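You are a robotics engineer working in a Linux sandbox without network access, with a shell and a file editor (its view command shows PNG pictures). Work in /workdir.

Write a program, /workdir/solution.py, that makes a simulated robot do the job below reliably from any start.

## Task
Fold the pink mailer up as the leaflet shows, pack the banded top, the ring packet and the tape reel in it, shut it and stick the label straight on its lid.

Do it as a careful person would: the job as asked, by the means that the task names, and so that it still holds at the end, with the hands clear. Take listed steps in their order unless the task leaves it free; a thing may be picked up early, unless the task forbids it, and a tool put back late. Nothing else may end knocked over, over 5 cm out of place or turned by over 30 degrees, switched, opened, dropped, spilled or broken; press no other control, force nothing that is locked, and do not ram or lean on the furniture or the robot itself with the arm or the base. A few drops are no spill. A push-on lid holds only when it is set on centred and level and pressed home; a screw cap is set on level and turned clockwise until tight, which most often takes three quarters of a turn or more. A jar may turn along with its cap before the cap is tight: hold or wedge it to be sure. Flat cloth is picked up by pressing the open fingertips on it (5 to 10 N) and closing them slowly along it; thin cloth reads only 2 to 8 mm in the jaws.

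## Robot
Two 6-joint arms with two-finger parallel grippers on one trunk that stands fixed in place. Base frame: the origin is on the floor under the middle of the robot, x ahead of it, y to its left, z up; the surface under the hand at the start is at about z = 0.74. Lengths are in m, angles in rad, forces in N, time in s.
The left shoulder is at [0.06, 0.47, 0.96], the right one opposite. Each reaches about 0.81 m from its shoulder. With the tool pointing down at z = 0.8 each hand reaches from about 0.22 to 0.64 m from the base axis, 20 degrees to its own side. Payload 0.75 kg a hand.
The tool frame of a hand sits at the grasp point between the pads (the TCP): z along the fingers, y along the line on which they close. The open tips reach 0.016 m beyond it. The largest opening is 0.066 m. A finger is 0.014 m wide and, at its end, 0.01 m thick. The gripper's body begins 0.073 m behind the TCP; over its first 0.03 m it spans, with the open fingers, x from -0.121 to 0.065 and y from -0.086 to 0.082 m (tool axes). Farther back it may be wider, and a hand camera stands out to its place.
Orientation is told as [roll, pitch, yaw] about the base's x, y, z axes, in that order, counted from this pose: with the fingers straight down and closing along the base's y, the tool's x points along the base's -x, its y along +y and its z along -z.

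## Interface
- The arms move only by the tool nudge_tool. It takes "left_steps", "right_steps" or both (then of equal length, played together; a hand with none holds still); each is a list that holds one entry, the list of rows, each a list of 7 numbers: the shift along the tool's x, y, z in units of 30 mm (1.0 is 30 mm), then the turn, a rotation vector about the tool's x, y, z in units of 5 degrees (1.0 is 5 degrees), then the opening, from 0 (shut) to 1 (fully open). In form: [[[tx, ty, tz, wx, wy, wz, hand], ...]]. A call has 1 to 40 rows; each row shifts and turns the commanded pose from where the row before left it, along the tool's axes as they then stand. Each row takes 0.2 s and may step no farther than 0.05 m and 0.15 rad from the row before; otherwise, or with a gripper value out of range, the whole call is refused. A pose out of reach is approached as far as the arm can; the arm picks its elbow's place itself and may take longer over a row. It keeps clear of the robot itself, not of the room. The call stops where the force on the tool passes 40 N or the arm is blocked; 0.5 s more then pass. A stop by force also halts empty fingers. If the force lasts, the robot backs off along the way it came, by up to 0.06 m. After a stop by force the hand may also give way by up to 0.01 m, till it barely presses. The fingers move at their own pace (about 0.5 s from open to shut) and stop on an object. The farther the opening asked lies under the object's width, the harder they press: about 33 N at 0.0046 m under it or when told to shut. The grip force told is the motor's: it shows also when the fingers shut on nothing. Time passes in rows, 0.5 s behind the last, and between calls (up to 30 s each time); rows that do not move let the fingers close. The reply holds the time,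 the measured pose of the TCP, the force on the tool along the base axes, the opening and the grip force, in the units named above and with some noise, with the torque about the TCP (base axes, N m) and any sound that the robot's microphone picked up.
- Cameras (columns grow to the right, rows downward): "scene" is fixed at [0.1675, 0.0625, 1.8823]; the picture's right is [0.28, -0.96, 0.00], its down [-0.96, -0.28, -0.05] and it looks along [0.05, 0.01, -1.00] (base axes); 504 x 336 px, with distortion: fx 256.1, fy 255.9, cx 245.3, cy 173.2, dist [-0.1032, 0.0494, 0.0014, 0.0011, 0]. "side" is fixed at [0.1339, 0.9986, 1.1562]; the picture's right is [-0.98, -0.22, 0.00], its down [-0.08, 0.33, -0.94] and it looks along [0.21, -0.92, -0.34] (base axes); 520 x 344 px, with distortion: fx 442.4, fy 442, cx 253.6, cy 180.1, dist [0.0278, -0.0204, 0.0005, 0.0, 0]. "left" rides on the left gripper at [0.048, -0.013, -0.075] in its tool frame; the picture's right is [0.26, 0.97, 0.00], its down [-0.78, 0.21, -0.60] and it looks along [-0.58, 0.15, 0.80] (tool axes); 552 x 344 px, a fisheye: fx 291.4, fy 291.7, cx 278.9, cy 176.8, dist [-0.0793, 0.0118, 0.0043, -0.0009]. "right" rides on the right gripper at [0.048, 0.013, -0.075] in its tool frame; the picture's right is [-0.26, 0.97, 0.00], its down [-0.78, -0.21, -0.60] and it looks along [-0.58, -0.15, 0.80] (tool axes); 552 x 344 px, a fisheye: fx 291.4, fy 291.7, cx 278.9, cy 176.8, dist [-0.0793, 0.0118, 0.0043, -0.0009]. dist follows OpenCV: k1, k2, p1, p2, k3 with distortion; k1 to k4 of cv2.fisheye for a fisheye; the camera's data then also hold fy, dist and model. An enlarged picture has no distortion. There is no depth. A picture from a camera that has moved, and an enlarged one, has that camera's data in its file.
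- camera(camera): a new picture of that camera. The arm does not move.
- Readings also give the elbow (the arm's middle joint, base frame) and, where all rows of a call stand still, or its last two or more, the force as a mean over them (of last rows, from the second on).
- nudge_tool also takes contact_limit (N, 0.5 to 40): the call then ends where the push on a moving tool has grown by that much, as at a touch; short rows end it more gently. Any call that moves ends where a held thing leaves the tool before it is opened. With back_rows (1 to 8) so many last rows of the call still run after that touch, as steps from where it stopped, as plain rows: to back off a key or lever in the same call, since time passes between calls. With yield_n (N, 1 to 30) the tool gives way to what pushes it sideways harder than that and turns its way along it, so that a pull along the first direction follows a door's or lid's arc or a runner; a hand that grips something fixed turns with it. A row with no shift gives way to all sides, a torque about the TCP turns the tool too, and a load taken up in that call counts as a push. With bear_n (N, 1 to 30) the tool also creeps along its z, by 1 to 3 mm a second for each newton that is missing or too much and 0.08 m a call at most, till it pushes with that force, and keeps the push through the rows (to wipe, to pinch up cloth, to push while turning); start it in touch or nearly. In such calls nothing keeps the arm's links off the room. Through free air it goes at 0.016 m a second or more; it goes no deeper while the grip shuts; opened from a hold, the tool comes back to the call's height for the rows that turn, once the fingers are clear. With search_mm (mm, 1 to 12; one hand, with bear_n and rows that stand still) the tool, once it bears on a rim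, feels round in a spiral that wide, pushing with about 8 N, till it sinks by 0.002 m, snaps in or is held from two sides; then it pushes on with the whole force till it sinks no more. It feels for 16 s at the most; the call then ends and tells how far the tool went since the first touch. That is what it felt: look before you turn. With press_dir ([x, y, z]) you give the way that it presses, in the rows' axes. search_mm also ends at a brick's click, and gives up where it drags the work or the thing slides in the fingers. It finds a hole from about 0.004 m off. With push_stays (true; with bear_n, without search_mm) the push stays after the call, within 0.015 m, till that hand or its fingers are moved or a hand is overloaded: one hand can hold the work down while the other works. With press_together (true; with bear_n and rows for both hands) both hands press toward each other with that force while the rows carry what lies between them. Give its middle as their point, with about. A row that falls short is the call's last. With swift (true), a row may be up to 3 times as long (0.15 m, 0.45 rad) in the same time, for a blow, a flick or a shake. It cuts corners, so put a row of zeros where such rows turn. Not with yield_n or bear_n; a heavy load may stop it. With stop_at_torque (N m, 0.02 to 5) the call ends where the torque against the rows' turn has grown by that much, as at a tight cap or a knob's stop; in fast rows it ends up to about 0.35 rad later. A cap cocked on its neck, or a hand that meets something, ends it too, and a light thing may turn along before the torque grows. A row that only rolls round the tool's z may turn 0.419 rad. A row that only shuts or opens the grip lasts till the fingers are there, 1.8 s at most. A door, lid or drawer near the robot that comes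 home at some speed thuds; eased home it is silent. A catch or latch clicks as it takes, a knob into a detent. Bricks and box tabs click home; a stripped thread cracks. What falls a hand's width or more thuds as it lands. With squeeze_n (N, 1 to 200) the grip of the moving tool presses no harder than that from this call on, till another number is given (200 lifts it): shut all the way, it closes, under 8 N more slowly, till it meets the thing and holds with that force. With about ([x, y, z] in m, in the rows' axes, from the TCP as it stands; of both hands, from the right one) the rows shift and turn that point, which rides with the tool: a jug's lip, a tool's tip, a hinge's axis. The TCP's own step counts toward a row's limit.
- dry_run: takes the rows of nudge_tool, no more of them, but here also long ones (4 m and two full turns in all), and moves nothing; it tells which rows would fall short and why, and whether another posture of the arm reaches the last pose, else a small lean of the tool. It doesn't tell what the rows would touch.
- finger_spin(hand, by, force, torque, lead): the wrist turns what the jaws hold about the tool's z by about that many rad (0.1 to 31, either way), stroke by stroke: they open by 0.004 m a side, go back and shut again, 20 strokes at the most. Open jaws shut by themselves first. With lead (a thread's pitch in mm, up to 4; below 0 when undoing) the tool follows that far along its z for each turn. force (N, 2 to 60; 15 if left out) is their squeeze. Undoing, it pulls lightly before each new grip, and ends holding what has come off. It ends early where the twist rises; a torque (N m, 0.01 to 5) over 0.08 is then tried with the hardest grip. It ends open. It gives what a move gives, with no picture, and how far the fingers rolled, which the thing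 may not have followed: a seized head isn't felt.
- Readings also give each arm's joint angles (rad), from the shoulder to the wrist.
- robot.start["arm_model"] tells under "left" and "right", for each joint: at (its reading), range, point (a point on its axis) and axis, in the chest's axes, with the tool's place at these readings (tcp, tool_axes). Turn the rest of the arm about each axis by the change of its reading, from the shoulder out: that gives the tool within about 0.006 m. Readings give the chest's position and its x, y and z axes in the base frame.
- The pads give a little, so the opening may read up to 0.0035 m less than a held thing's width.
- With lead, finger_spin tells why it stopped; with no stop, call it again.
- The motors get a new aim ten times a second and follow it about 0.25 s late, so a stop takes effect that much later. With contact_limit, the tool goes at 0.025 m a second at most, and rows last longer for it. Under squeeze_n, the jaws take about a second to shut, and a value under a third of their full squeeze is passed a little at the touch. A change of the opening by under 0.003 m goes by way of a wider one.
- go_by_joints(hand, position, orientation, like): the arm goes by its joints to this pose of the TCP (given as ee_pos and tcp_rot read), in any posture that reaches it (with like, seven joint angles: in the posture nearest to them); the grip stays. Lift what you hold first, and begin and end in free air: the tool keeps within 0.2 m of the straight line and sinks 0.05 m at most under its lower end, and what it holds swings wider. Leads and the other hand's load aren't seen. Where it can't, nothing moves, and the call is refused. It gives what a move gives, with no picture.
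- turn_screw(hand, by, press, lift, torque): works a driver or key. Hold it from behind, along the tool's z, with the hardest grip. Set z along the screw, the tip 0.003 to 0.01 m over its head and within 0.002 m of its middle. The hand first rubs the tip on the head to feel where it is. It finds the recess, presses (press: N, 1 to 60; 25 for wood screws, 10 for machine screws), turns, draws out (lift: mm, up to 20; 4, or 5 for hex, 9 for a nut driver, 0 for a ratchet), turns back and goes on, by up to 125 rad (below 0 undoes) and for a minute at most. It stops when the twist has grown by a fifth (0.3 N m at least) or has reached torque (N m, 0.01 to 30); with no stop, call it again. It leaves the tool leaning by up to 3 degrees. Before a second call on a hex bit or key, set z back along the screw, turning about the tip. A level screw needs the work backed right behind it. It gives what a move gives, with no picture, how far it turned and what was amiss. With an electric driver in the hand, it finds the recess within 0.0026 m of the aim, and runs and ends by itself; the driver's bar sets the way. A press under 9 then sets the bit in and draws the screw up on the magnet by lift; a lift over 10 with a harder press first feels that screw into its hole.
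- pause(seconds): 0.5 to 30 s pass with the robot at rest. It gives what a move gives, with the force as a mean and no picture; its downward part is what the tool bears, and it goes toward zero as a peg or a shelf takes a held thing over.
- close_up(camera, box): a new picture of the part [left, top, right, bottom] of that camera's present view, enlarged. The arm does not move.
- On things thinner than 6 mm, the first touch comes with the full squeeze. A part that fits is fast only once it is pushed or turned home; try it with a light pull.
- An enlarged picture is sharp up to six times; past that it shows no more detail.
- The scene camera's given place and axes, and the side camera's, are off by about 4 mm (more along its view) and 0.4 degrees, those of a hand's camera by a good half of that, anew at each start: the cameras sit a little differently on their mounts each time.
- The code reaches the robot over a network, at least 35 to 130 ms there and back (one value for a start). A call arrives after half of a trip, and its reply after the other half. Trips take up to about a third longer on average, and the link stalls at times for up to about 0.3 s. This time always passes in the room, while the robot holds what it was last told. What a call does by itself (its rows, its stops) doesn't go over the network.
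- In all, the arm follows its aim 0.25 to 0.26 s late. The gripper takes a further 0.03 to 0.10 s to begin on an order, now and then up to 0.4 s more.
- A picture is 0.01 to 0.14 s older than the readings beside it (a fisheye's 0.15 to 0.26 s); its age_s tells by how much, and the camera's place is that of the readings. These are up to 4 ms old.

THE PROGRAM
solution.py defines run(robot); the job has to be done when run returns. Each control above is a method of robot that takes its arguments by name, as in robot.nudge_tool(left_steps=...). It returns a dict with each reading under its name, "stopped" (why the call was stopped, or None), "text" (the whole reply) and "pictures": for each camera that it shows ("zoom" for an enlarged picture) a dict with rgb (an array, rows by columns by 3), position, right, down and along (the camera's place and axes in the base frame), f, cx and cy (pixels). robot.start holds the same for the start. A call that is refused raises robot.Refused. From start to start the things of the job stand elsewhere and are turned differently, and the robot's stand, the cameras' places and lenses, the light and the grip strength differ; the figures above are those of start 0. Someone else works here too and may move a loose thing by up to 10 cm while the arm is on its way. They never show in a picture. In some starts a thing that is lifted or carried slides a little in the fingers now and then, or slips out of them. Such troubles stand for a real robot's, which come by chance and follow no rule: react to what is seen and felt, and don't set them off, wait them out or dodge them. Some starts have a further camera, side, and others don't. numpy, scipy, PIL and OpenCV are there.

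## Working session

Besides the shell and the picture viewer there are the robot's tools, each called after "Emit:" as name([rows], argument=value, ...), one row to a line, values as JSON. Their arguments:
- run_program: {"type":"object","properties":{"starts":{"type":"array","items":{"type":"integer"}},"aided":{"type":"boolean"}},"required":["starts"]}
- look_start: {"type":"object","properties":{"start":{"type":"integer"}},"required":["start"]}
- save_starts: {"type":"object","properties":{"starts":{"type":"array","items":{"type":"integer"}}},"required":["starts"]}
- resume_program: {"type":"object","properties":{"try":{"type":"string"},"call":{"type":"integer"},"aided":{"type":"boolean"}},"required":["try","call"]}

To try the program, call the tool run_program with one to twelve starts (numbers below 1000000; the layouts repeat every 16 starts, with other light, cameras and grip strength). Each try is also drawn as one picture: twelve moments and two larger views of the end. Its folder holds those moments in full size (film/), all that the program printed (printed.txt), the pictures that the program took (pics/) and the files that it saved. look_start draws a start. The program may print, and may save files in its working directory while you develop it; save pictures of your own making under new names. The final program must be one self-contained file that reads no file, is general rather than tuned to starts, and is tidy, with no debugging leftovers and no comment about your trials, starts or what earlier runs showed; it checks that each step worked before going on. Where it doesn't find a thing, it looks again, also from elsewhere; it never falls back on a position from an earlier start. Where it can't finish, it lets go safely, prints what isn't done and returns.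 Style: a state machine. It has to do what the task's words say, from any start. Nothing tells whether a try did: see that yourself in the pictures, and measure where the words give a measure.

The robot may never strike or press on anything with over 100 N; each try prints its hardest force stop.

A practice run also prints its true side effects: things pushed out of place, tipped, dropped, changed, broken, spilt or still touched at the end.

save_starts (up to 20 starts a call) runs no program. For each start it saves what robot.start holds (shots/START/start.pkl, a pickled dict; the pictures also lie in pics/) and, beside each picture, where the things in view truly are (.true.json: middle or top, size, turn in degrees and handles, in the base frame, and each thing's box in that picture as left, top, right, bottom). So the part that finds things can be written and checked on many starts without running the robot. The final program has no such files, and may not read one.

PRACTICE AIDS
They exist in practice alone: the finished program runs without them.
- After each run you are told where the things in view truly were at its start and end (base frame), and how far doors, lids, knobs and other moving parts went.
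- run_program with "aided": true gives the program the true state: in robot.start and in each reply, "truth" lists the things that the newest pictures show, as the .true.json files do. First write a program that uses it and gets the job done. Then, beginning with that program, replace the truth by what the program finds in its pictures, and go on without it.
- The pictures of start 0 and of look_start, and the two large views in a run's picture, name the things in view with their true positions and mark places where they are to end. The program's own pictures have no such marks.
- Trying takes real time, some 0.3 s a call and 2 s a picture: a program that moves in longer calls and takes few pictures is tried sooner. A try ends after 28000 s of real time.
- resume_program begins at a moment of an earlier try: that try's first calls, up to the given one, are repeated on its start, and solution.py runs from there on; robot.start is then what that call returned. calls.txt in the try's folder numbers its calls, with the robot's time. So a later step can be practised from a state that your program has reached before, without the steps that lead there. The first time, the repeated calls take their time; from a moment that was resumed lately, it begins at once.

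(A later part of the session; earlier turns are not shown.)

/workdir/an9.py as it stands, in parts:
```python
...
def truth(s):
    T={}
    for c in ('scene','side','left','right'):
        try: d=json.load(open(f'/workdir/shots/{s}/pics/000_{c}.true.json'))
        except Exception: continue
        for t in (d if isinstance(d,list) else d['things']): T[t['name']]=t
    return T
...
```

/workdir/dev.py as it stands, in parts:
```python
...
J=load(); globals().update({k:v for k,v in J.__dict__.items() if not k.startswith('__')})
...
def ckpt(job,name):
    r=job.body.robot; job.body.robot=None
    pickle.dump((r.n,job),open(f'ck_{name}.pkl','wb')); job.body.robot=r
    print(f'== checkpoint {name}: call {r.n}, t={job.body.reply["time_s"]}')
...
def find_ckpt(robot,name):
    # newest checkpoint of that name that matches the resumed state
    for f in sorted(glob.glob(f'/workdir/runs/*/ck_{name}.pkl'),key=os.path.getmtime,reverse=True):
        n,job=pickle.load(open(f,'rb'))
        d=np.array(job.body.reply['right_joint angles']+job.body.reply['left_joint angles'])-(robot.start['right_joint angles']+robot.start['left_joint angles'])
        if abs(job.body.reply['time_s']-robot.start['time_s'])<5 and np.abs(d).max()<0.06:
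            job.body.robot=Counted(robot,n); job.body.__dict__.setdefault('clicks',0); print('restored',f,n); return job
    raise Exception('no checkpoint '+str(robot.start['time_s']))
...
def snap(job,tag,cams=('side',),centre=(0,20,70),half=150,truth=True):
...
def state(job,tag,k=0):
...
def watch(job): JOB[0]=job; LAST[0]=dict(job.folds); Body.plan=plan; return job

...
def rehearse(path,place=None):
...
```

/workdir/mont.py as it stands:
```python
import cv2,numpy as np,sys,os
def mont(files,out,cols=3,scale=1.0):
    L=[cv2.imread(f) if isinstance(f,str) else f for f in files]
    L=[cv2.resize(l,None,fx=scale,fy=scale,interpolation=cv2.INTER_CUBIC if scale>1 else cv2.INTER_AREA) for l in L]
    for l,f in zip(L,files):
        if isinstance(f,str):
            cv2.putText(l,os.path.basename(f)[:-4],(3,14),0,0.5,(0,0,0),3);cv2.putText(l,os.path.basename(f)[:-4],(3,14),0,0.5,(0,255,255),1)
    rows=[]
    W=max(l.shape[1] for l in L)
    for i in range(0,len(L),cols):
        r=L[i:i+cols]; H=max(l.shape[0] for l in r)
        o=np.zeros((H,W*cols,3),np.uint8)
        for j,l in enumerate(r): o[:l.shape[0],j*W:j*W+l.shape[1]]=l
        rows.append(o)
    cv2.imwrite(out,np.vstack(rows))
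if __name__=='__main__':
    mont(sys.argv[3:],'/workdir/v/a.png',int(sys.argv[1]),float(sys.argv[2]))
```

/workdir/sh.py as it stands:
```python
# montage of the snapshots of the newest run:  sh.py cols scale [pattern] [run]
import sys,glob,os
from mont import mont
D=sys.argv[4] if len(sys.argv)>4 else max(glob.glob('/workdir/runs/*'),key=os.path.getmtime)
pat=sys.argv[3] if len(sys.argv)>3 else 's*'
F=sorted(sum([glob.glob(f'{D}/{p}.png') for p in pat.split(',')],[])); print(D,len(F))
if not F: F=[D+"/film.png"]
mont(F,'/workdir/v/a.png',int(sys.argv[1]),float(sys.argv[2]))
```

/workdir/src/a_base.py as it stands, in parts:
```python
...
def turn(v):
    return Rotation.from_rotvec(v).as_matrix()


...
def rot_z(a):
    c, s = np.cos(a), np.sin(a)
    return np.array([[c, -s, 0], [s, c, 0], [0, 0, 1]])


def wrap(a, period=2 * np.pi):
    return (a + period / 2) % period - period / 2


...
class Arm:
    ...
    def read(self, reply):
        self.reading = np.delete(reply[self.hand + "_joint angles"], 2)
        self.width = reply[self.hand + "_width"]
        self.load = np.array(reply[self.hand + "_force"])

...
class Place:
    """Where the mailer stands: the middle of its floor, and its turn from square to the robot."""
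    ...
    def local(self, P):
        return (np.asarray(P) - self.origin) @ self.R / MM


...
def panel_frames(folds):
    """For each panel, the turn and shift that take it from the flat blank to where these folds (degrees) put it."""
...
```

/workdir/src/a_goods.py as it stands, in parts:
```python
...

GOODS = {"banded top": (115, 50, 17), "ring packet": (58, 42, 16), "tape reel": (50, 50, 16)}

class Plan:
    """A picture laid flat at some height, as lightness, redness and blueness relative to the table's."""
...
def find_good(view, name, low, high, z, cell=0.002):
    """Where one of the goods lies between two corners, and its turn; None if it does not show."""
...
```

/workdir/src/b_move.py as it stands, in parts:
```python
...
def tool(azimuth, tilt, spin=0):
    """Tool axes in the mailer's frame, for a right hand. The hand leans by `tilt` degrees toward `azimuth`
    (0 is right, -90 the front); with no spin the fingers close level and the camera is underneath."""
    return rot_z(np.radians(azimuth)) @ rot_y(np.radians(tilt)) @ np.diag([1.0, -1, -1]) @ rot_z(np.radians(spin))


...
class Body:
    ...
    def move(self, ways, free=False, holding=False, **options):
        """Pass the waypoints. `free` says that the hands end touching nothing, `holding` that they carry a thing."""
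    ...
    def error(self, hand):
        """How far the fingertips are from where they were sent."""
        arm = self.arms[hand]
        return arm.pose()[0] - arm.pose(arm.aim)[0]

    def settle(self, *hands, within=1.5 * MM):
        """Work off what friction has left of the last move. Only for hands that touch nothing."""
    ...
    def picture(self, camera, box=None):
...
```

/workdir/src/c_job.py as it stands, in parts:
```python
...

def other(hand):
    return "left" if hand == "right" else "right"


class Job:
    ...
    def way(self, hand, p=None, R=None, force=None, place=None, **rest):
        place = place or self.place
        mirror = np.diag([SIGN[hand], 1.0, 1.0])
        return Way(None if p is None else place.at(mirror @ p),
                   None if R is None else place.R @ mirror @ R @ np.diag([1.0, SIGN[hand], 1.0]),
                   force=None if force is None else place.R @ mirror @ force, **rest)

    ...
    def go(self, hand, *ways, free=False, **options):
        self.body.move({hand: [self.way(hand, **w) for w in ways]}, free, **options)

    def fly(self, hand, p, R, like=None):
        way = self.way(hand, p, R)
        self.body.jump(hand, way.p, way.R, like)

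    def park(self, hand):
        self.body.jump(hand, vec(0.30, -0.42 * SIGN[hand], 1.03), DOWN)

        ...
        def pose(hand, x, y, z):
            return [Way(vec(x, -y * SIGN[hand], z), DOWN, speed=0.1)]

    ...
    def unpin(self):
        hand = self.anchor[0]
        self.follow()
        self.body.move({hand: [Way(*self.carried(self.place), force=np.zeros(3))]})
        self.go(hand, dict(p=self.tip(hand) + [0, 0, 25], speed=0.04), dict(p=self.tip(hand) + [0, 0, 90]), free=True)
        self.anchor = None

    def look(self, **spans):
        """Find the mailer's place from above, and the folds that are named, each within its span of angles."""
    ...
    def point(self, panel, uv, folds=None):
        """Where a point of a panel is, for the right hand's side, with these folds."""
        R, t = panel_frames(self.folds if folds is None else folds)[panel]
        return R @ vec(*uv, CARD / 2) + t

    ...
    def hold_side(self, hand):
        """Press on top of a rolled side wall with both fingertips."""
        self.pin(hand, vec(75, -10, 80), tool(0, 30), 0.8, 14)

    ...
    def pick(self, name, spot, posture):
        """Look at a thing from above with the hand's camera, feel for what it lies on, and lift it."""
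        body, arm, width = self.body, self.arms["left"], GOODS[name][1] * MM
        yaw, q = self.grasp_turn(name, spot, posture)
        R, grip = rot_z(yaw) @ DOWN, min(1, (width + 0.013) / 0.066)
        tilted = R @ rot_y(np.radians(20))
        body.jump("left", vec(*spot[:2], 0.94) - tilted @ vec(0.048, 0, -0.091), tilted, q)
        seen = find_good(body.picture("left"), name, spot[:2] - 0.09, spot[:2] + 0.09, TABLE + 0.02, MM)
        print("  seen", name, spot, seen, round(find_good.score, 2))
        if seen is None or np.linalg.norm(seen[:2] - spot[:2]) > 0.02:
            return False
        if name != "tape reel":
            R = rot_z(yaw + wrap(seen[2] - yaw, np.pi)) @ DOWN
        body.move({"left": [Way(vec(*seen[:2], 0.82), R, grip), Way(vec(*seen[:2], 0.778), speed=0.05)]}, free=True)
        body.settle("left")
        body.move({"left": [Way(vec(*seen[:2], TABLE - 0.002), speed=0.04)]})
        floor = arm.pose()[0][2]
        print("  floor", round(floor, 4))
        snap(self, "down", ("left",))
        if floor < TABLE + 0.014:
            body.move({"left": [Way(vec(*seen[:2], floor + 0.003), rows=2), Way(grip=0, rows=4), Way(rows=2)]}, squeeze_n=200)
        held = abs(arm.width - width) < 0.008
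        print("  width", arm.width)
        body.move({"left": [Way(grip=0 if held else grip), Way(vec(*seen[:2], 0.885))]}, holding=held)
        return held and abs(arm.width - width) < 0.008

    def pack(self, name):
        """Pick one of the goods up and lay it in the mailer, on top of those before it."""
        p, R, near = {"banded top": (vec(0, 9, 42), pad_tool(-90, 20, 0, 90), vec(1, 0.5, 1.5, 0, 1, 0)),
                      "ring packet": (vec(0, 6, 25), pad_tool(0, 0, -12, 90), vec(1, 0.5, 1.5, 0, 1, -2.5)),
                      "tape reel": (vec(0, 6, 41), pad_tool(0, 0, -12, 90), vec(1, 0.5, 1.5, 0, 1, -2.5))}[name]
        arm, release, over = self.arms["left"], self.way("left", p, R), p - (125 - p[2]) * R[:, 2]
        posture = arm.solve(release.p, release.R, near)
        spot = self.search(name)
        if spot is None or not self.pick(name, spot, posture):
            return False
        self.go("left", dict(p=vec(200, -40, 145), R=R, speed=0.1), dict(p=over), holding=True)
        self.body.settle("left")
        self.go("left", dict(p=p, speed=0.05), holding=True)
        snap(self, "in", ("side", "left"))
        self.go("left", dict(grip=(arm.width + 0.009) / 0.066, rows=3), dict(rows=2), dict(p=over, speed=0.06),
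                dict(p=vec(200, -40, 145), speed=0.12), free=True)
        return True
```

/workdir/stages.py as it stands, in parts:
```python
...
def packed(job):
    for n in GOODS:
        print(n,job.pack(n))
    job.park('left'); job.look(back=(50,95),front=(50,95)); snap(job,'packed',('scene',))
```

Emit:
resume_program(try="067_start5", call=247, aided=true)

```text
start 5: the program crashed; ended at 565 s after 42 calls; force stops 1, the hardest at 52 N; side effects: none; picture: runs/070_start5/film.png
truly, at the start (base frame, m): pink mailer middle [0.334, 0.048, 0.741], turned -101.0 degrees; banded top middle [0.447, 0.372, 0.757], turned -83.0 degrees; pink mailer inside top [0.338, 0.047, 0.743], turned -101.0 degrees; ring packet middle [0.372, 0.389, 0.757], turned -95.0 degrees; tape reel middle [0.304, 0.341, 0.757], turned -87.0 degrees; label middle [0.325, -0.325, 0.815], turned -90.0 degrees; small green board middle [0.378, 0.369, 0.744], turned -87.0 degrees; pink mailer left inner wall middle [0.373, 0.243, 0.741], turned to 0.0 degrees (shut 90.0, open 0.0); pink mailer left wall top middle [0.365, 0.205, 0.741], turned to 0.0 degrees (shut 90.0, open 0.0); pink mailer right outer wall middle [0.31, -0.07, 0.741], turned to -0.0 degrees (shut 90.0, open 0.0); pink mailer right front ear middle [0.232, -0.035, 0.741], turned to -0.0 degrees (shut 90.0, open 0.0); pink mailer right wall top middle [0.302, -0.109, 0.741], turned to 0.0 degrees (shut 90.0, open 0.0); pink mailer front wall middle [0.25, 0.065, 0.741], turned to -0.0 degrees (shut 90.0, open 0.0); pink mailer left outer wall middle [0.357, 0.166, 0.741], turned to -0.0 degrees (shut 90.0, open 0.0); pink mailer right back ear middle [0.396, -0.068, 0.741], turned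 to 0.0 degrees (shut 90.0, open 0.0); pink mailer right inner wall middle [0.295, -0.147, 0.741], turned to 0.0 degrees (shut 90.0, open 0.0)
truly, at the end (base frame, m): pink mailer middle [0.355, 0.056, 0.741], turned -89.0 degrees; banded top middle [0.368, 0.054, 0.751], turned -90.0 degrees; pink mailer inside top [0.359, 0.056, 0.743], turned -89.0 degrees; ring packet middle [0.362, 0.055, 0.768], turned -180.0 degrees; tape reel middle [0.304, 0.341, 0.757], turned -87.0 degrees; label middle [0.325, -0.325, 0.815], turned -90.0 degrees; small green board middle [0.378, 0.369, 0.744], turned -87.0 degrees; pink mailer left front ear middle [0.321, 0.136, 0.779], turned to 89.4 degrees (shut 90.0, open 0.0); pink mailer left outer wall middle [0.355, 0.139, 0.778], turned to 89.6 degrees (shut 90.0, open 0.0); pink mailer left inner wall middle [0.355, 0.132, 0.78], turned to 99.8 degrees (shut 90.0, open 0.0); pink mailer left wall top middle [0.355, 0.136, 0.815], turned to 79.6 degrees (shut 90.0, open 0.0); pink mailer left back ear middle [0.388, 0.136, 0.779], turned to 89.4 degrees (shut 90.0, open 0.0); pink mailer left lid wing middle [0.42, 0.155, 0.859], turned to 1.3 degrees (shut 90.0, open 0.0); pink mailer front wall middle [0.301, 0.055, 0.777], turned to 81.0 degrees (shut 90.0, open 0.0); label feeder middle [0.365, -0.325, 0.777], turned -90.0 degrees; pink mailer back wall middle [0.41, 0.056, 0.778], turned to 81.2 degrees (shut 90.0, open 0.0)
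truly, parts that move: pink mailer left inner wall turns from 90 (shut) to 0 (open) degrees: 0 at the start, 0 to 99.8 on the way, 99.8 at the end; pink mailer left wall top turns from 90 (shut) to 0 (open) degrees: 0 at the start, 0 to 79.6 on the way, 79.6 at the end; pink mailer right outer wall turns from 90 (shut) to 0 (open) degrees: -0 at the start, -0 to 89.6 on the way, 89.6 at the end; pink mailer right front ear turns from 90 (shut) to 0 (open) degrees: -0 at the start, -0 to 89.4 on the way, 89.4 at the end; pink mailer right wall top turns from 90 (shut) to 0 (open) degrees: 0 at the start, 0 to 79.6 on the way, 79.6 at the end; pink mailer front wall turns from 90 (shut) to 0 (open) degrees: -0 at the start, -0 to 81 on the way, 81 at the end; pink mailer left outer wall turns from 90 (shut) to 0 (open) degrees: -0 at the start, -0 to 89.6 on the way, 89.6 at the end; pink mailer right back ear turns from 90 (shut) to 0 (open) degrees: 0 at the start, 0 to 89.4 on the way, 89.4 at the end
restored /workdir/runs/067_start5/ck_right.pkl 247
  look [7.1 0.8 0.7] 393 {'back': '82.5+-0.1', 'front': '82.7+-0.3'}
  seen banded top [0.458 0.364 1.676] [0.458 0.365 1.676] 0.92
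  floor 0.7491
[256] 01 down: L[-316 95 9] e[-1 -1 11] F[ -3 -10 26] w60  BW=81 LBE=89 LFE=89 LIW=100 LOW=90 LWT=80 ltab u75.7 w1.5 | box [-6 -6  1] yaw 1.0 tilt 0
  width 0.049
[263] 02 in: L[ 1 10 40] e[ 1 1 -2] F[-7 -4 2] w49  BW=81 FW=81 LBE=89 LIW=100 LOW=90 LWT=80 RBE=89 RIW=100 ROW=90 RWT=80 ltab u75.7 w1.5 rtab u75.7 w1.5 | box [-6 -6  1] yaw 1.0 tilt 0
banded top True
  seen ring packet [0.382 0.382 1.466] [0.383 0.382 1.466] 0.91
  floor 0.7495
[274] 03 down: L[-333 21 10] e[-1 0 12] F[-2 -9 37] w56  BW=81 FW=81 LBE=89 LFE=89 LIW=100 LOW=90 LWT=80 ltab u75.7 w1.5 rtab u75.7 w1.5 | box [-6 -7  1] yaw 1.0 tilt 0
  width 0.0403
[282] 04 in: L[ 0 5 24] e[ 0 -1 -1] F[-6 -4 3] w40  BW=81 FW=81 LBE=89 LIW=100 LOW=90 LWT=80 RBE=89 RIW=100 ROW=90 RWT=80 ltab u75.7 w1.5 rtab u75.7 w1.5 | box [-6 -7  1] yaw 1.0 tilt 0
ring packet True
  seen tape reel [0.314 0.334 0.   ] [0.314 0.335 0.   ] 0.94
  [289] STOP stopped in row 5 (left hand): the force on the tool passed its limit at 52 N (the readings are from after the stop); the commanded pose is now the measured one
Traceback (most recent call last):
  File "solution.py", line 5, in run
    packed(job); ckpt(job,'packed')
    ~~~~~~^^^^^
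  File "/workdir/stages.py", line 50, in packed
    print(n,job.pack(n))
            ~~~~~~~~^^^
  File "/workdir/src/c_job.py", line 526, in pack
    if spot is None or not self.pick(name, spot, posture):
                           ~~~~~~~~~^^^^^^^^^^^^^^^^^^^^^
  File "/workdir/src/c_job.py", line 507, in pick
    body.move({"left": [Way(vec(*seen[:2], TABLE - 0.002), speed=0.04)]})
    ~~~~~~~~~^^^^^^^^^^^^^^^^^^^^^^^^^^^^^^^^^^^^^^^^^^^^^^^^^^^^^^^^^^^^
  File "/workdir/src/b_move.py", line 144, in move
    raise Stopped(reply["stopped"])
job.Stopped: stopped in row 5 (left hand): the force on the tool passed its limit at 52 N (the readings are from after the stop); the commanded pose is now the measured one
```

```bash
cd /workdir; python3 - <<'EOF'
import re
s=open('src/c_job.py').read()
old=s[s.index('        seen = find_good(body.picture("left")'):s.index('    def pack(self')]
new='''        view = body.picture("left")
        seen = find_good(view, name, spot[:2] - 0.09, spot[:2] + 0.09, TABLE + 0.02, MM)
        print("  seen", name, spot, seen, round(find_good.score, 2))
        if seen is None or np.linalg.norm(seen[:2] - spot[:2]) > 0.02:
            return False
        if name != "tape reel":
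            R = rot_z(yaw + wrap(seen[2] - yaw, np.pi)) @ DOWN
        fingers = [seen[:2] + side * (33 * grip + 4) * MM * R[:2, 1] for side in (1, -1)]
        p = vec(*seen[:2], TABLE + 0.003 + BOARD * any(on_board(view, finger) for finger in fingers))
        body.move({"left": [Way(p + 0.07 * EZ, R, grip), Way(p + 0.028 * EZ, speed=0.05)]}, free=True)
        body.settle("left")
        body.move({"left": [Way(p, speed=0.04)]})
        print("  floor", p[2], arm.pose()[0][2])
        if body.error("left")[2] < 0.008:
            body.move({"left": [Way(grip=0, rows=4), Way(rows=2)]}, squeeze_n=200)
        held = arm.grip == 0 and abs(arm.width - width) < 0.008
        print("  width", arm.width)
        body.move({"left": [Way(grip=0 if held else grip), Way(vec(*p[:2], 0.885))]}, holding=held)
        return held and abs(arm.width - width) < 0.008

'''
s=s.replace(old,new); open('src/c_job.py','w').write(s)
s=open('src/a_goods.py').read()
s=s.replace('GOODS = {','BOARD = 0.009\nGOODS = {')
s+='''

def on_board(view, point):
    """Whether the green board shows at a point."""
    plan = Plan(view, point - 0.008, point + 0.008, TABLE + BOARD, MM)
    return (plan.red[plan.seen] < -0.18).sum() > 0.15 * plan.seen.sum()
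'''
open('src/a_goods.py','w').write(s)
EOF
python3 - <<'EOF'
import sys; sys.path.insert(0,'/workdir')
from an9 import *
for s in range(16):
    T=truth(s); m=T['pink mailer']; pl=Place(*m['centre'][:2],np.radians(m['yaw']+90))
    print(s,np.round(pl.x*[1000,1000,57.3]),'reel',np.round(pl.local(T['tape reel']['centre'])),T['tape reel']['tilt'])
EOF
python3 sh.py 3 0.8
```

```text
0 [260.   5. -24.] reel [-330. -157.   17.] 0
1 [307.  43.  15.] reel [-253.   22.   10.] 4
2 [247.  -4.  26.] reel [-279.  169.   17.] 0
3 [327. -14. -35.] reel [-261. -246.   17.] 0
4 [295. -67. -22.] reel [-323. -135.   17.] 0
5 [334.  48. -11.] reel [-282.  -85.   17.] 0
6 [382. -34. -36.] reel [-277. -263.   17.] 0
7 [330. -59. -22.] reel [-324. -194.   17.] 0
8 [299.  13.  27.] reel [-267.  165.   17.] 0
9 [355.  87.   8.] reel [-298.  114.   17.] 0
10 [326.  57.  21.] reel [-299.   64.   17.] 0
11 [348. -78. -29.] reel [-323. -172.   17.] 0
12 [313. -24. -24.] reel [-309. -188.   17.] 0
13 [ 296. -115.  -20.] reel [-390. -160.   17.] 0
14 [318.  46.  21.] reel [-256.   37.   10.] 4
15 [360. 106.  29.] reel [-259.  110.   17.] 0
/workdir/runs/070_start5 6
```

View /workdir/v/a.png

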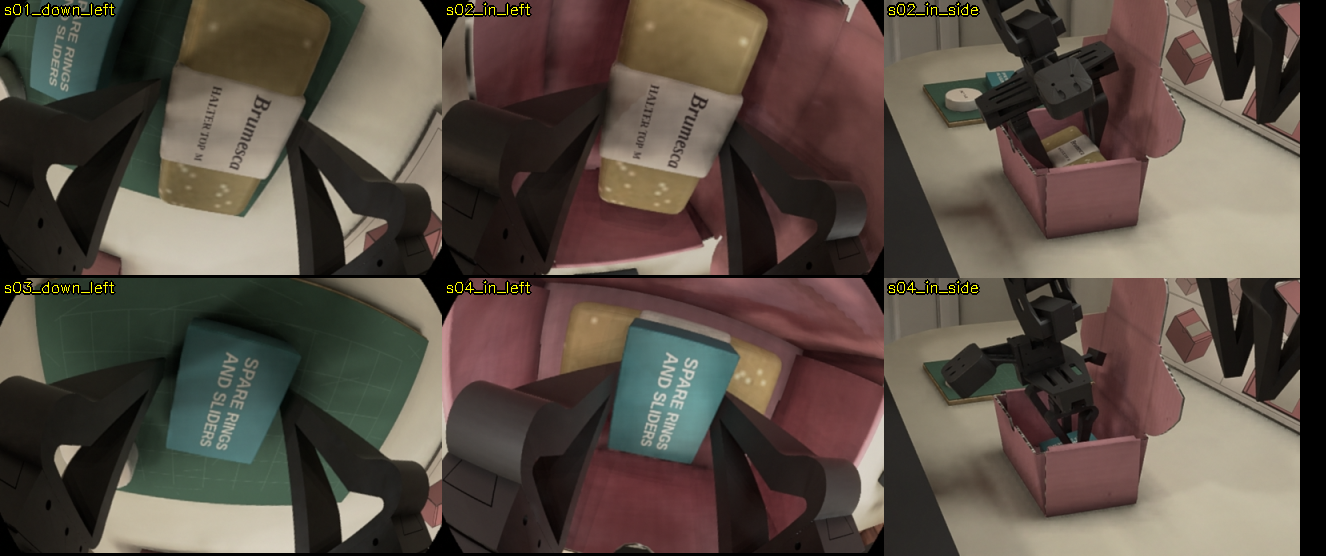

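```bash
cd /workdir; cat >> src/c_job.py <<'EOF'

    # -- shutting the lid

    def both(self, *ways, free=False, **options):
        self.body.move({hand: [self.way(hand, **w) for w in ways] for hand in HANDS}, free, **options)

    def beside(self, panel, u, v, d, rise, folds, **rest):
        """The hand coming from the side, `rise` degrees off level, closing across a panel, `d` mm before its point (u, v)."""
        R, t = panel_frames(folds)[panel]
        return dict(p=R @ vec(u, v, CARD / 2 + d) + t, R=R @ turn(-np.pi / 2 * EX) @ tool(0, 90 - rise), **rest)

    def lower_lid(self):
        """Sweep both wings in with the front fingers, and tip the lid with the rear ones till the side walls hold the wings."""
        back, lid = self.folds["back"], self.folds.get("lid", 0)

        def at(u, s, d, fold=lid, wall=back, **rest):
            return self.beside("lid", u, 122.2 + s, d, 30, {"back": wall, "lid": fold}, **{"grip": 0.45, "speed": 0.05, **rest})

        entry = at(190, 90, -34)
        for hand in HANDS:
            self.fly(hand, entry["p"], entry["R"])
        self.both(entry, at(122, 54, -34), free=True)
        self.body.settle(*HANDS)
        self.folds.update({"left wing": 112, "right wing": 112})
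        self.both(at(122, 54, -22), at(113, 55, -3), at(96, 57, 6), free=True)
        snap(self, "half")
        self.both(at(78, 59, 7), at(63, 60, 7), free=True)
        snap(self, "wings")
        self.folds.update({"back": 87, "lid": 52})
        self.both(*[at(63, 62, 13.6, *x) for x in np.linspace((lid, back), (52, 87), 7)], dict(rows=5))
        snap(self, "tipped")
        self.folds.update({"left wing": 88, "right wing": 88})
        self.both(at(95, 70, 12, 52, 87), at(190, 120, 12, 52, 87, speed=0.1), free=True)
EOF
cat >> stages.py <<'EOF'
def wings(job):
    job.lower_lid(); job.park('left'); job.park('right')
    job.look(back=(70,92),lid=(10,80),front=(70,92)); snap(job,'lowered',('scene','side'))
EOF
cat > r.py <<'EOF'
from stages import *
import stages
for pl in (Place(0.36,0.05,0),Place(0.36,0,0),Place(0.36,0.1,0)):
    job=rehearse('runs/067_start5/ck_right.pkl',pl); stages.snap=J.snap=stages.state=lambda *a,**k:print(a[1],[np.round(a.aim,2) for a in job.arms.values()])
    wings(job)
EOF
python3 r.py
```

```text
half [array([ 0.35,  0.48,  1.91,  1.38,  1.01, -2.12]), array([ 0.57,  0.59,  1.71,  1.44,  0.88, -1.97])]
wings [array([ 0.43,  0.5 ,  1.86,  1.41,  0.97, -2.07]), array([ 0.63,  0.63,  1.62,  1.43,  0.84, -1.9 ])]Traceback (most recent call last):
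  File "/workdir/r.py", line 5, in <module>
    wings(job)
    ~~~~~^^^^^
  File "/workdir/stages.py", line 53, in wings
    job.lower_lid(); job.park('left'); job.park('right')
    ~~~~~~~~~~~~~^^
  File "/workdir/src/c_job.py", line 565, in lower_lid
    self.both(*[at(63, 62, 13.6, *x) for x in np.linspace((lid, back), (52, 87), 7)], dict(rows=5))
    ~~~~~~~~~^^^^^^^^^^^^^^^^^^^^^^^^^^^^^^^^^^^^^^^^^^^^^^^^^^^^^^^^^^^^^^^^^^^^^^^^^^^^^^^^^^^^^^
  File "/workdir/src/c_job.py", line 540, in both
    self.body.move({hand: [self.way(hand, **w) for w in ways] for hand in HANDS}, free, **options)
    ~~~~~~~~~~~~~~^^^^^^^^^^^^^^^^^^^^^^^^^^^^^^^^^^^^^^^^^^^^^^^^^^^^^^^^^^^^^^^^^^^^^^^^^^^^^^^^
  File "/workdir/src/b_move.py", line 128, in move
    steps = self.plan(ways)
  File "/workdir/dev.py", line 73, in plan
    steps=_plan(self,ways); job=JOB[0]
  File "/workdir/src/b_move.py", line 109, in plan
    raise Trouble("a hand cannot follow its path")
job.Trouble: a hand cannot follow its path
```

```bash
cd /workdir; python3 - <<'EOF'
s=open('src/c_job.py').read()
s=s.replace('''            self.fly(hand, entry["p"], entry["R"])
        self.both(entry''','''            self.fly(hand, entry["p"], entry["R"], FLIPPED)
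        self.both(entry''').replace('def other(hand):','FLIPPED = vec(0.5, 0.8, 1.6, -1.6, -0.9, 1.5)\n\n\ndef other(hand):')
open('src/c_job.py','w').write(s)
EOF
python3 r.py; cat > solution.py <<'EOF'
import sys; sys.path.insert(0,'/workdir')
from stages import *
def run(robot):
    job=watch(find_ckpt(robot,'right')); job.look(back=(50,95),front=(50,95)); J.snap=lambda *a,**k:None
    packed(job); ckpt(job,'packed'); J.snap=snap
    wings(job); ckpt(job,'wings')
EOF
```

```text
half [array([ 0.35,  0.48,  1.91, -1.76, -1.01,  1.02]), array([ 0.57,  0.59,  1.71, -1.7 , -0.88,  1.17])]
wings [array([ 0.43,  0.5 ,  1.86, -1.73, -0.97,  1.07]), array([ 0.63,  0.63,  1.62, -1.71, -0.84,  1.24])]
  [6] near: l:fing-lid=6 r:fing-lid=6 r:fing-right wing=6 l:fing-left wing=6
tipped [array([ 0.67,  0.46,  2.38, -0.57, -0.98, -0.76]), array([ 0.9 ,  0.56,  2.11, -0.35, -0.79, -0.76])]
lowered [array([ 0.21, -0.38,  1.99, -0.  ,  1.52,  0.21]), array([ 0.21, -0.38,  1.99, -0.  ,  1.52,  0.21])]
half [array([ 0.47,  0.53,  1.82, -1.72, -0.94,  1.09]), array([ 0.47,  0.53,  1.82, -1.72, -0.94,  1.09])]
wings [array([ 0.54,  0.56,  1.75, -1.71, -0.9 ,  1.15]), array([ 0.54,  0.56,  1.75, -1.71, -0.9 ,  1.15])]
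  [6] near: r:fing-lid=6 l:fing-lid=6 l:fing-left wing=6 r:fing-right wing=6
tipped [array([ 0.8 ,  0.5 ,  2.26, -0.45, -0.89, -0.75]), array([ 0.8 ,  0.5 ,  2.26, -0.45, -0.89, -0.75])]
lowered [array([ 0.21, -0.38,  1.99, -0.  ,  1.52,  0.21]), array([ 0.21, -0.38,  1.99, -0.  ,  1.52,  0.21])]
half [array([ 0.23,  0.45,  1.97, -1.82, -1.09,  0.96]), array([ 0.66,  0.66,  1.56, -1.71, -0.82,  1.28])]
wings [array([ 0.31,  0.46,  1.94, -1.78, -1.04,  1.01]), array([ 0.71,  0.71,  1.45, -1.75, -0.78,  1.37])]
  [6] near: l:fing-lid=6 r:fing-lid=6 l:fing-left wing=6 r:fing-right wing=6
tipped [array([ 0.51,  0.43,  2.48, -0.72, -1.06, -0.77]), array([ 0.98,  0.63,  1.95, -0.27, -0.68, -0.77])]
lowered [array([ 0.21, -0.38,  1.99, -0.  ,  1.52,  0.21]), array([ 0.21, -0.38,  1.99, -0.  ,  1.52,  0.21])]
```

Emit:
resume_program(try="067_start5", call=247, aided=true)

```text
start 5: the program ran to its end; ended at 612 s after 62 calls; force stops 0; side effects: none; picture: runs/071_start5/film.png
truly, at the start (base frame, m): pink mailer middle [0.334, 0.048, 0.741], turned -101.0 degrees; banded top middle [0.447, 0.372, 0.757], turned -83.0 degrees; pink mailer inside top [0.338, 0.047, 0.743], turned -101.0 degrees; ring packet middle [0.372, 0.389, 0.757], turned -95.0 degrees; tape reel middle [0.304, 0.341, 0.757], turned -87.0 degrees; label middle [0.325, -0.325, 0.815], turned -90.0 degrees; small green board middle [0.378, 0.369, 0.744], turned -87.0 degrees; pink mailer left inner wall middle [0.373, 0.243, 0.741], turned to 0.0 degrees (shut 90.0, open 0.0); pink mailer left wall top middle [0.365, 0.205, 0.741], turned to 0.0 degrees (shut 90.0, open 0.0); pink mailer right outer wall middle [0.31, -0.07, 0.741], turned to -0.0 degrees (shut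 90.0, open 0.0); pink mailer right front ear middle [0.232, -0.035, 0.741], turned to -0.0 degrees (shut 90.0, open 0.0); pink mailer right wall top middle [0.302, -0.109, 0.741], turned to 0.0 degrees (shut 90.0, open 0.0); pink mailer front wall middle [0.25, 0.065, 0.741], turned to -0.0 degrees (shut 90.0, open 0.0); pink mailer left outer wall middle [0.357, 0.166, 0.741], turned to -0.0 degrees (shut 90.0, open 0.0); pink mailer right back ear middle [0.396, -0.068, 0.741], turned to 0.0 degrees (shut 90.0, open 0.0); pink mailer right inner wall middle [0.295, -0.147, 0.741], turned to 0.0 degrees (shut 90.0, open 0.0)
truly, at the end (base frame, m): pink mailer middle [0.333, 0.095, 0.741], turned -76.0 degrees; banded top middle [0.348, 0.097, 0.751], turned -76.0 degrees; ring packet middle [0.343, 0.096, 0.768], turned -165.0 degrees; tape reel middle [0.341, 0.097, 0.784], turned -103.0 degrees; label middle [0.325, -0.325, 0.815], turned -90.0 degrees; label feeder middle [0.365, -0.325, 0.777], turned -90.0 degrees; pink mailer left lid wing middle [0.34, 0.198, 0.85], turned to 0.9 degrees (shut 90.0, open 0.0); small green board middle [0.377, 0.369, 0.744], turned -87.0 degrees; pink mailer left wall top middle [0.314, 0.173, 0.815], turned to 87.5 degrees (shut 90.0, open 0.0); pink mailer tuck flap middle [0.316, 0.091, 0.915], turned to 0.0 degrees (shut 90.0, open 0.0); pink mailer left outer wall middle [0.314, 0.176, 0.778], turned to 89.5 degrees (shut 90.0, open 0.0); pink mailer left back ear middle [0.346, 0.18, 0.779], turned to 89.3 degrees (shut 90.0, open 0.0); pink mailer left inner wall middle [0.315, 0.169, 0.779], turned to 92.0 degrees (shut 90.0, open 0.0); pink mailer left front ear middle [0.282, 0.165, 0.779], turned to 89.3 degrees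 (shut 90.0, open 0.0); pink mailer lid middle [0.363, 0.102, 0.851], turned to 45.8 degrees (shut 90.0, open 0.0); skirt on a hanger middle [0.548, -0.725, 1.092], turned -178.0 degrees
truly, parts that move: pink mailer left inner wall turns from 90 (shut) to 0 (open) degrees: 0 at the start, 0 to 99.8 on the way, 92 at the end; pink mailer left wall top turns from 90 (shut) to 0 (open) degrees: 0 at the start, 0 to 89.5 on the way, 87.5 at the end; pink mailer right outer wall turns from 90 (shut) to 0 (open) degrees: -0 at the start, -0 to 89.6 on the way, 89.5 at the end; pink mailer right front ear turns from 90 (shut) to 0 (open) degrees: -0 at the start, -0 to 89.4 on the way, 89.3 at the end; pink mailer right wall top turns from 90 (shut) to 0 (open) degrees: 0 at the start, 0 to 89.2 on the way, 87.4 at the end; pink mailer front wall turns from 90 (shut) to 0 (open) degrees: -0 at the start, -0 to 81.4 on the way, 81.4 at the end; pink mailer left outer wall turns from 90 (shut) to 0 (open) degrees: -0 at the start, -0 to 89.6 on the way, 89.5 at the end; pink mailer right back ear turns from 90 (shut) to 0 (open) degrees: 0 at the start, 0 to 89.4 on the way, 89.3 at the end
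restored /workdir/runs/067_start5/ck_right.pkl 247
  look [7.1 0.8 0.7] 393 {'back': '82.5+-0.1', 'front': '82.7+-0.3'}
  seen banded top [0.458 0.364 1.676] [0.458 0.365 1.676] 0.92
  floor 0.752 0.7504956714252432
  width 0.0489
banded top True
  seen ring packet [0.382 0.382 1.466] [0.383 0.382 1.466] 0.92
  floor 0.752 0.7522057025438867
  width 0.04
ring packet True
  seen tape reel [0.314 0.334 0.   ] [0.314 0.335 0.   ] 0.94
  floor 0.752 0.751608359070008
  width 0.048
tape reel True
  look [-0.  -1.1 -0. ] 372 {'back': '82.5+-0.1', 'front': '82.8+-0.3'}
[292] 01 packed:   LBE=89 LFE=89 LIW=100 LOW=90 LWT=80 ltab u75.7 w1.5 rtab u75.7 w1.5 | box [-6 -6  1] yaw 0.0 tilt 0
== checkpoint packed: call 292, t=581.3
[299] 02 half: L[-97 59 130] e[-1 -1 -1] F[ 2 7 -4] w30 R[ 95 62 133] e[-1 2 1] F[-1 2 -5] w30  LBE=89 LIW=100 LOW=90 LWT=80 RBE=89 RWT=80 ltab u75.7 w1.5 rtab u75.7 w1.5 | box [ -5 -38   1] yaw 2.0 tilt 0
[301] 03 wings: L[-73 69 137] e[-10 9 3] F[-8 -5 6] w30 R[ 72 72 136] e[ 9 12 2] F[10 -4 5] w30  BW=81 LBE=89 LIW=100 LWT=80 RBE=89 RWT=80 ltab u75.7 w1.5 rtab u75.7 w1.5 | box [ -3 -40   2] yaw 1.0 tilt 1
[303] 04 tipped: L[-65 4 113] e[-2 7 8] F[-5 0 14] w28 R[ 63 2 113] e[0 5 8] F[ 3 -1 12] w29  LBE=89 LIW=90 LOW=90 LWT=90 L=83 RIW=90 ROW=90 RWT=89 ltab u75.7 w0.4 rtab u75.6 w0.4 | box [ -2 -14   1] yaw 1.0 tilt 0
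  look [-0.6 -1.6 12.5] 57 {'back': '92.5+-0.8', 'lid': '19.9+-0.9', 'front': '70.4+-0.9'}
[309] 05 lowered:   LBE=89 LFE=89 LIW=92 LOW=90 LWT=88 L=46 ltab u75.8 w0.6 rtab u75.6 w0.6 | box [-53 -18   1] yaw 1.5 tilt 0
== checkpoint wings: call 309, t=611.1
```

```bash
cd /workdir; python3 sh.py 3 0.85
```

```text
/workdir/runs/071_start5 6
```

View /workdir/v/a.png

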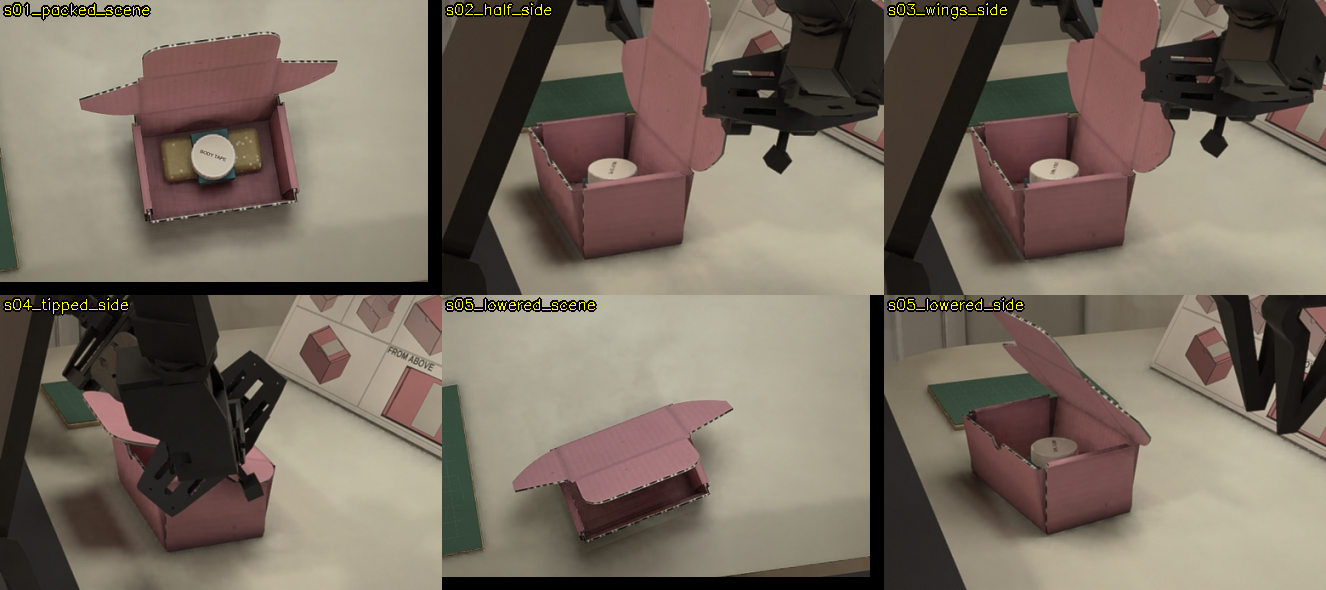

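```bash
cd /workdir; python3 - <<'EOF'
s=open('src/c_job.py').read()
s=s[:s.index('    def lower_lid(self):')]+'''    def at_lid(self, u, s, d, back, lid, grip, **rest):
        return self.beside("lid", u, 122.2 + s, d, 30, {"back": back, "lid": lid}, grip=grip, **{"speed": 0.05, **rest})

    def sweep_wing(self, hand):
        """Sweep a wing in with the front finger. The rear one ends behind the lid."""
        back, lid = self.folds["back"], self.folds.get("lid", 0)
        entry = self.at_lid(190, 90, -42, back, lid, 0.7)
        self.fly(hand, entry["p"], entry["R"], FLIPPED)
        self.go(hand, entry, self.at_lid(120, 52, -42, back, lid, 0.7), free=True)
        self.body.settle(hand)
        self.folds[hand + " wing"] = 112
        self.go(hand, *[self.at_lid(u, s, d, wall, lid, 0.7) for u, s, d, wall in
                        ((120, 52, -30, back), (113, 53, -8, 86), (96, 55, 3, 87))], free=True)
        snap(self, "half")
        self.go(hand, self.at_lid(78, 58, 3, 87, lid, 0.7), self.at_lid(61, 60, 1, 87, lid, 0.7), dict(rows=3), free=True)
        snap(self, "wing")

    def crease_wing(self, hand):
        self.hold_side(other(hand))
        self.look(back=(70, 92))
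        self.sweep_wing(hand)
        self.folds[hand + " wing"] = 60
        lid = self.folds.get("lid", 0)
        self.go(hand, self.at_lid(115, 62, 1, 87, lid, 0.7), self.at_lid(190, 100, 1, 87, lid, 0.7, speed=0.1), free=True)
        self.unpin()

    def guide_wing(self, hand):
        """Push a creased wing in with the flank of the shut fingers, and stand them on the side wall, to hold both."""
        R = tool(0, 36)
        self.fly(hand, vec(170, 10, 130), R)
        self.go(hand, dict(p=vec(120, 18, 88), R=R, grip=0), free=True)
        self.folds[hand + " wing"] = 85
        self.go(hand, dict(p=vec(75, 15, 88), speed=0.04), free=True)
        self.body.settle(hand)
        self.go(hand, dict(p=vec(75, 15, 80), speed=0.02), dict(force=-12 * EZ))
        self.anchor = (hand, self.place, *self.arms[hand].pose())

    def lower_lid(self, hand):
        """Sweep the second wing in, and tip the lid with the rear finger till the side walls hold both wings."""
        self.guide_wing(other(hand))
        snap(self, "guide")
        self.sweep_wing(hand)
        lid = self.folds.get("lid", 0)
        self.folds.update({"back": 88, "lid": 45})
        self.go(hand, *[self.at_lid(63, 62, 13.6, 88, a, 0.45) for a in np.linspace(lid, 45, 6)], dict(rows=5))
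        snap(self, "tipped")
        self.folds.update({"left wing": 88, "right wing": 88})
        self.go(hand, self.at_lid(95, 70, 12, 88, 45, 0.45), self.at_lid(190, 120, 12, 88, 45, 0.45, speed=0.1), free=True)
        self.go(other(hand), dict(force=0 * EZ), dict(p=vec(125, 10, 110)), dict(p=vec(170, 0, 150)), free=True)
        self.anchor = None
'''
open('src/c_job.py','w').write(s)
s=open('stages.py').read()
s=s.replace("    job.lower_lid(); job.park","    job.crease_wing('right'); job.park('left'); job.park('right'); job.look(back=(70,92),lid=(-5,30),right_wing=(20,100)); state(job,'creased',1)\n    job.lower_lid('left'); job.park")
open('stages.py','w').write(s)
EOF
sed -i 's/for pl in .*/for pl in (Place(0.36,0.05,0),):/; s/print(a\[1\],.*/print(a[1])/' r.py; python3 r.py;  cat > solution.py <<'EOF'
import sys; sys.path.insert(0,'/workdir')
from stages import *
def run(robot):
    job=watch(find_ckpt(robot,'packed'))
    wings(job); ckpt(job,'wings')
EOF
```

```text
half
wing
creased
  [15] near: r:fing-right wing=1
  [16] near: r:fing-right wing=1
guide
  [18] near: r:fing-right wing=1
  [19] near: r:fing-right wing=1
half
  [20] near: r:fing-right wing=1
wing
  [21] near: r:fing-right wing=1 r:brk-tuck=2 r:fing-lid=5 l:fing-lid=5 l:fing-left wing=5
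tipped
  [22] near: r:fing-right wing=5 r:fing-lid=5
  [23] near: r:fing-right wing=5 r:fing-lid=5
lowered
```

```bash
cd /workdir; sed -i 's/R = tool(0, 36)/R = tool(0, 41)/' src/c_job.py; python3 r.py | tail -6
```

```text
half
  [20] near: r:fing-right wing=3
wing
  [21] near: r:fing-right wing=4 l:fing-lid=5 l:fing-left wing=5
tipped
lowered
```

Emit:
resume_program(try="071_start5", call=292, aided=true)

```text
start 5: the program ran to its end; ended at 652 s after 47 calls; force stops 0; side effects: none; picture: runs/072_start5/film.png
truly, at the start (base frame, m): pink mailer middle [0.334, 0.048, 0.741], turned -101.0 degrees; banded top middle [0.447, 0.372, 0.757], turned -83.0 degrees; pink mailer inside top [0.338, 0.047, 0.743], turned -101.0 degrees; ring packet middle [0.372, 0.389, 0.757], turned -95.0 degrees; tape reel middle [0.304, 0.341, 0.757], turned -87.0 degrees; label middle [0.325, -0.325, 0.815], turned -90.0 degrees; small green board middle [0.378, 0.369, 0.744], turned -87.0 degrees; pink mailer left inner wall middle [0.373, 0.243, 0.741], turned to 0.0 degrees (shut 90.0, open 0.0); pink mailer left wall top middle [0.365, 0.205, 0.741], turned to 0.0 degrees (shut 90.0, open 0.0); pink mailer right outer wall middle [0.31, -0.07, 0.741], turned to -0.0 degrees (shut 90.0, open 0.0); pink mailer right front ear middle [0.232, -0.035, 0.741], turned to -0.0 degrees (shut 90.0, open 0.0); pink mailer right wall top middle [0.302, -0.109, 0.741], turned to 0.0 degrees (shut 90.0, open 0.0); pink mailer front wall middle [0.25, 0.065, 0.741], turned to -0.0 degrees (shut 90.0, open 0.0); pink mailer left outer wall middle [0.357, 0.166, 0.741], turned to -0.0 degrees (shut 90.0, open 0.0); pink mailer right back ear middle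 [0.396, -0.068, 0.741], turned to 0.0 degrees (shut 90.0, open 0.0); pink mailer right inner wall middle [0.295, -0.147, 0.741], turned to 0.0 degrees (shut 90.0, open 0.0)
truly, at the end (base frame, m): pink mailer middle [0.318, 0.057, 0.741], turned -75.0 degrees; banded top middle [0.33, 0.06, 0.751], turned -74.0 degrees; pink mailer inside top [0.322, 0.058, 0.743], turned -75.0 degrees; ring packet middle [0.327, 0.058, 0.768], turned -165.0 degrees; tape reel middle [0.325, 0.059, 0.784], turned -102.0 degrees; label middle [0.325, -0.325, 0.815], turned -90.0 degrees; label feeder middle [0.365, -0.325, 0.777], turned -90.0 degrees; small green board middle [0.377, 0.369, 0.744], turned -87.0 degrees; pink mailer left lid wing middle [0.329, 0.152, 0.862], turned to 49.6 degrees (shut 90.0, open 0.0); pink mailer left wall top middle [0.297, 0.134, 0.815], turned to 83.7 degrees (shut 90.0, open 0.0); pink mailer tuck flap middle [0.378, 0.073, 0.942], turned to -0.8 degrees (shut 90.0, open 0.0); pink mailer left back ear middle [0.325, 0.142, 0.778], turned to 89.4 degrees (shut 90.0, open 0.0); pink mailer left outer wall middle [0.296, 0.137, 0.778], turned to 89.6 degrees (shut 90.0, open 0.0); pink mailer left inner wall middle [0.298, 0.131, 0.78], turned to 95.7 degrees (shut 90.0, open 0.0); pink mailer left front ear middle [0.265, 0.125, 0.779], turned to 89.5 degrees (shut 90.0, open 0.0); skirt on a hanger middle [0.548, -0.725, 1.092], turned -178.0 degrees
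truly, parts that move: pink mailer left inner wall turns from 90 (shut) to 0 (open) degrees: 0 at the start, 0 to 99.9 on the way, 95.7 at the end; pink mailer left wall top turns from 90 (shut) to 0 (open) degrees: 0 at the start, 0 to 83.7 on the way, 83.7 at the end; pink mailer right outer wall turns from 90 (shut) to 0 (open) degrees: -0 at the start, -0 to 90.4 on the way, 89.7 at the end; pink mailer right front ear turns from 90 (shut) to 0 (open) degrees: -0 at the start, -0 to 90.6 on the way, 89.4 at the end; pink mailer right wall top turns from 90 (shut) to 0 (open) degrees: 0 at the start, 0 to 79.6 on the way, 79.1 at the end; pink mailer front wall turns from 90 (shut) to 0 (open) degrees: -0 at the start, -0 to 81.1 on the way, 81.1 at the end; pink mailer left outer wall turns from 90 (shut) to 0 (open) degrees: -0 at the start, -0 to 89.9 on the way, 89.6 at the end; pink mailer right back ear turns from 90 (shut) to 0 (open) degrees: 0 at the start, 0 to 91.1 on the way, 89.4 at the end
restored /workdir/runs/071_start5/ck_packed.pkl 292
  look [-0.7  1.7  0.3] 271 {'back': '82.4+-0.1'}
[306] 01 half: R[102 57 128] e[ 6 4 -1] F[-4 8 -5] w46  FW=81 LBE=90 LFE=90 LIW=96 LOW=90 LWT=84 RBE=89 RLW=55 RWT=80 ltab u75.7 w1.1 | box [-5 -8  2] yaw -0.3 tilt 1
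[308] 02 wing: R[ 63 57 133] e[ 2 2 -2] F[ 7 -6 2] w46  LBE=90 LFE=90 LIW=96 LOW=90 LWT=84 RLW=108 RWT=80 ltab u75.7 w1.0 | box [-6 -7  3] yaw -0.3 tilt 1
  look [-0.5 -1.5 -0.9] 394 {'back': '82.6+-0.4', 'lid': '-1.2+-0.5', 'right wing': '54.8+-0.6'}
[314] creased:   LBE=89 LFE=89 LIW=96 LOW=90 LWT=84 ltab u75.7 w1.1 rtab u75.7 w1.5 | box [-6 -6  1] yaw 0.3 tilt 0
[322] 03 guide:   BW=81 FW=81 RBE=89 RFE=89 RIW=100 RLW=60 ROW=90 RWT=80 ltab u75.7 w1.1 rtab u75.7 w1.5 | box [-15  -2   1] yaw 3.3 tilt 0
[328] 04 half: L[-106 61 131] e[-10 7 2] F[-3 9 -3] w46  LBE=89 LLW=5 LWT=84 L=5 RBE=90 RFE=90 RIW=100 RLW=60 ROW=90 RWT=79 ltab u75.7 w1.1 rtab u75.7 w1.5 | box [ -9 -15   4] yaw 10.3 tilt 2
[330] 05 wing: L[-85 79 135] e[-24 23 0] F[-13 -3 6] w46  BW=86 LBE=89 LLW=20 LWT=84 RBE=91 RFE=91 RIW=100 RLW=57 ROW=90 RWT=79 ltab u75.7 w1.1 rtab u75.7 w1.5 | box [ -2 -10   6] yaw -1.7 tilt 3
[332] 06 tipped: L[-67 5 111] e[-4 6 0] F[-2 2 4] w29  LBE=89 LLW=96 LWT=84 L=6 RBE=90 RFE=90 RIW=100 RLW=60 ROW=90 RWT=79 ltab u75.7 w1.1 rtab u75.7 w1.5 | box [  8 -34   1] yaw 12.3 tilt 0
  look [-42.5  -0.   14.8] 241 {'back': '79.9+-1.7', 'lid': '7.7+-2.5', 'front': '85.5+-0.3'}
[339] 07 lowered:   LBE=89 LFE=90 LIW=96 LLW=50 LOW=90 LWT=84 ltab u75.7 w1.1 rtab u75.6 w1.6 | box [-7  1  1] yaw 0.5 tilt 0
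== checkpoint wings: call 339, t=651.4
```

```bash
cd /workdir; python3 sh.py 4 0.66
```

```text
/workdir/runs/072_start5 8
```

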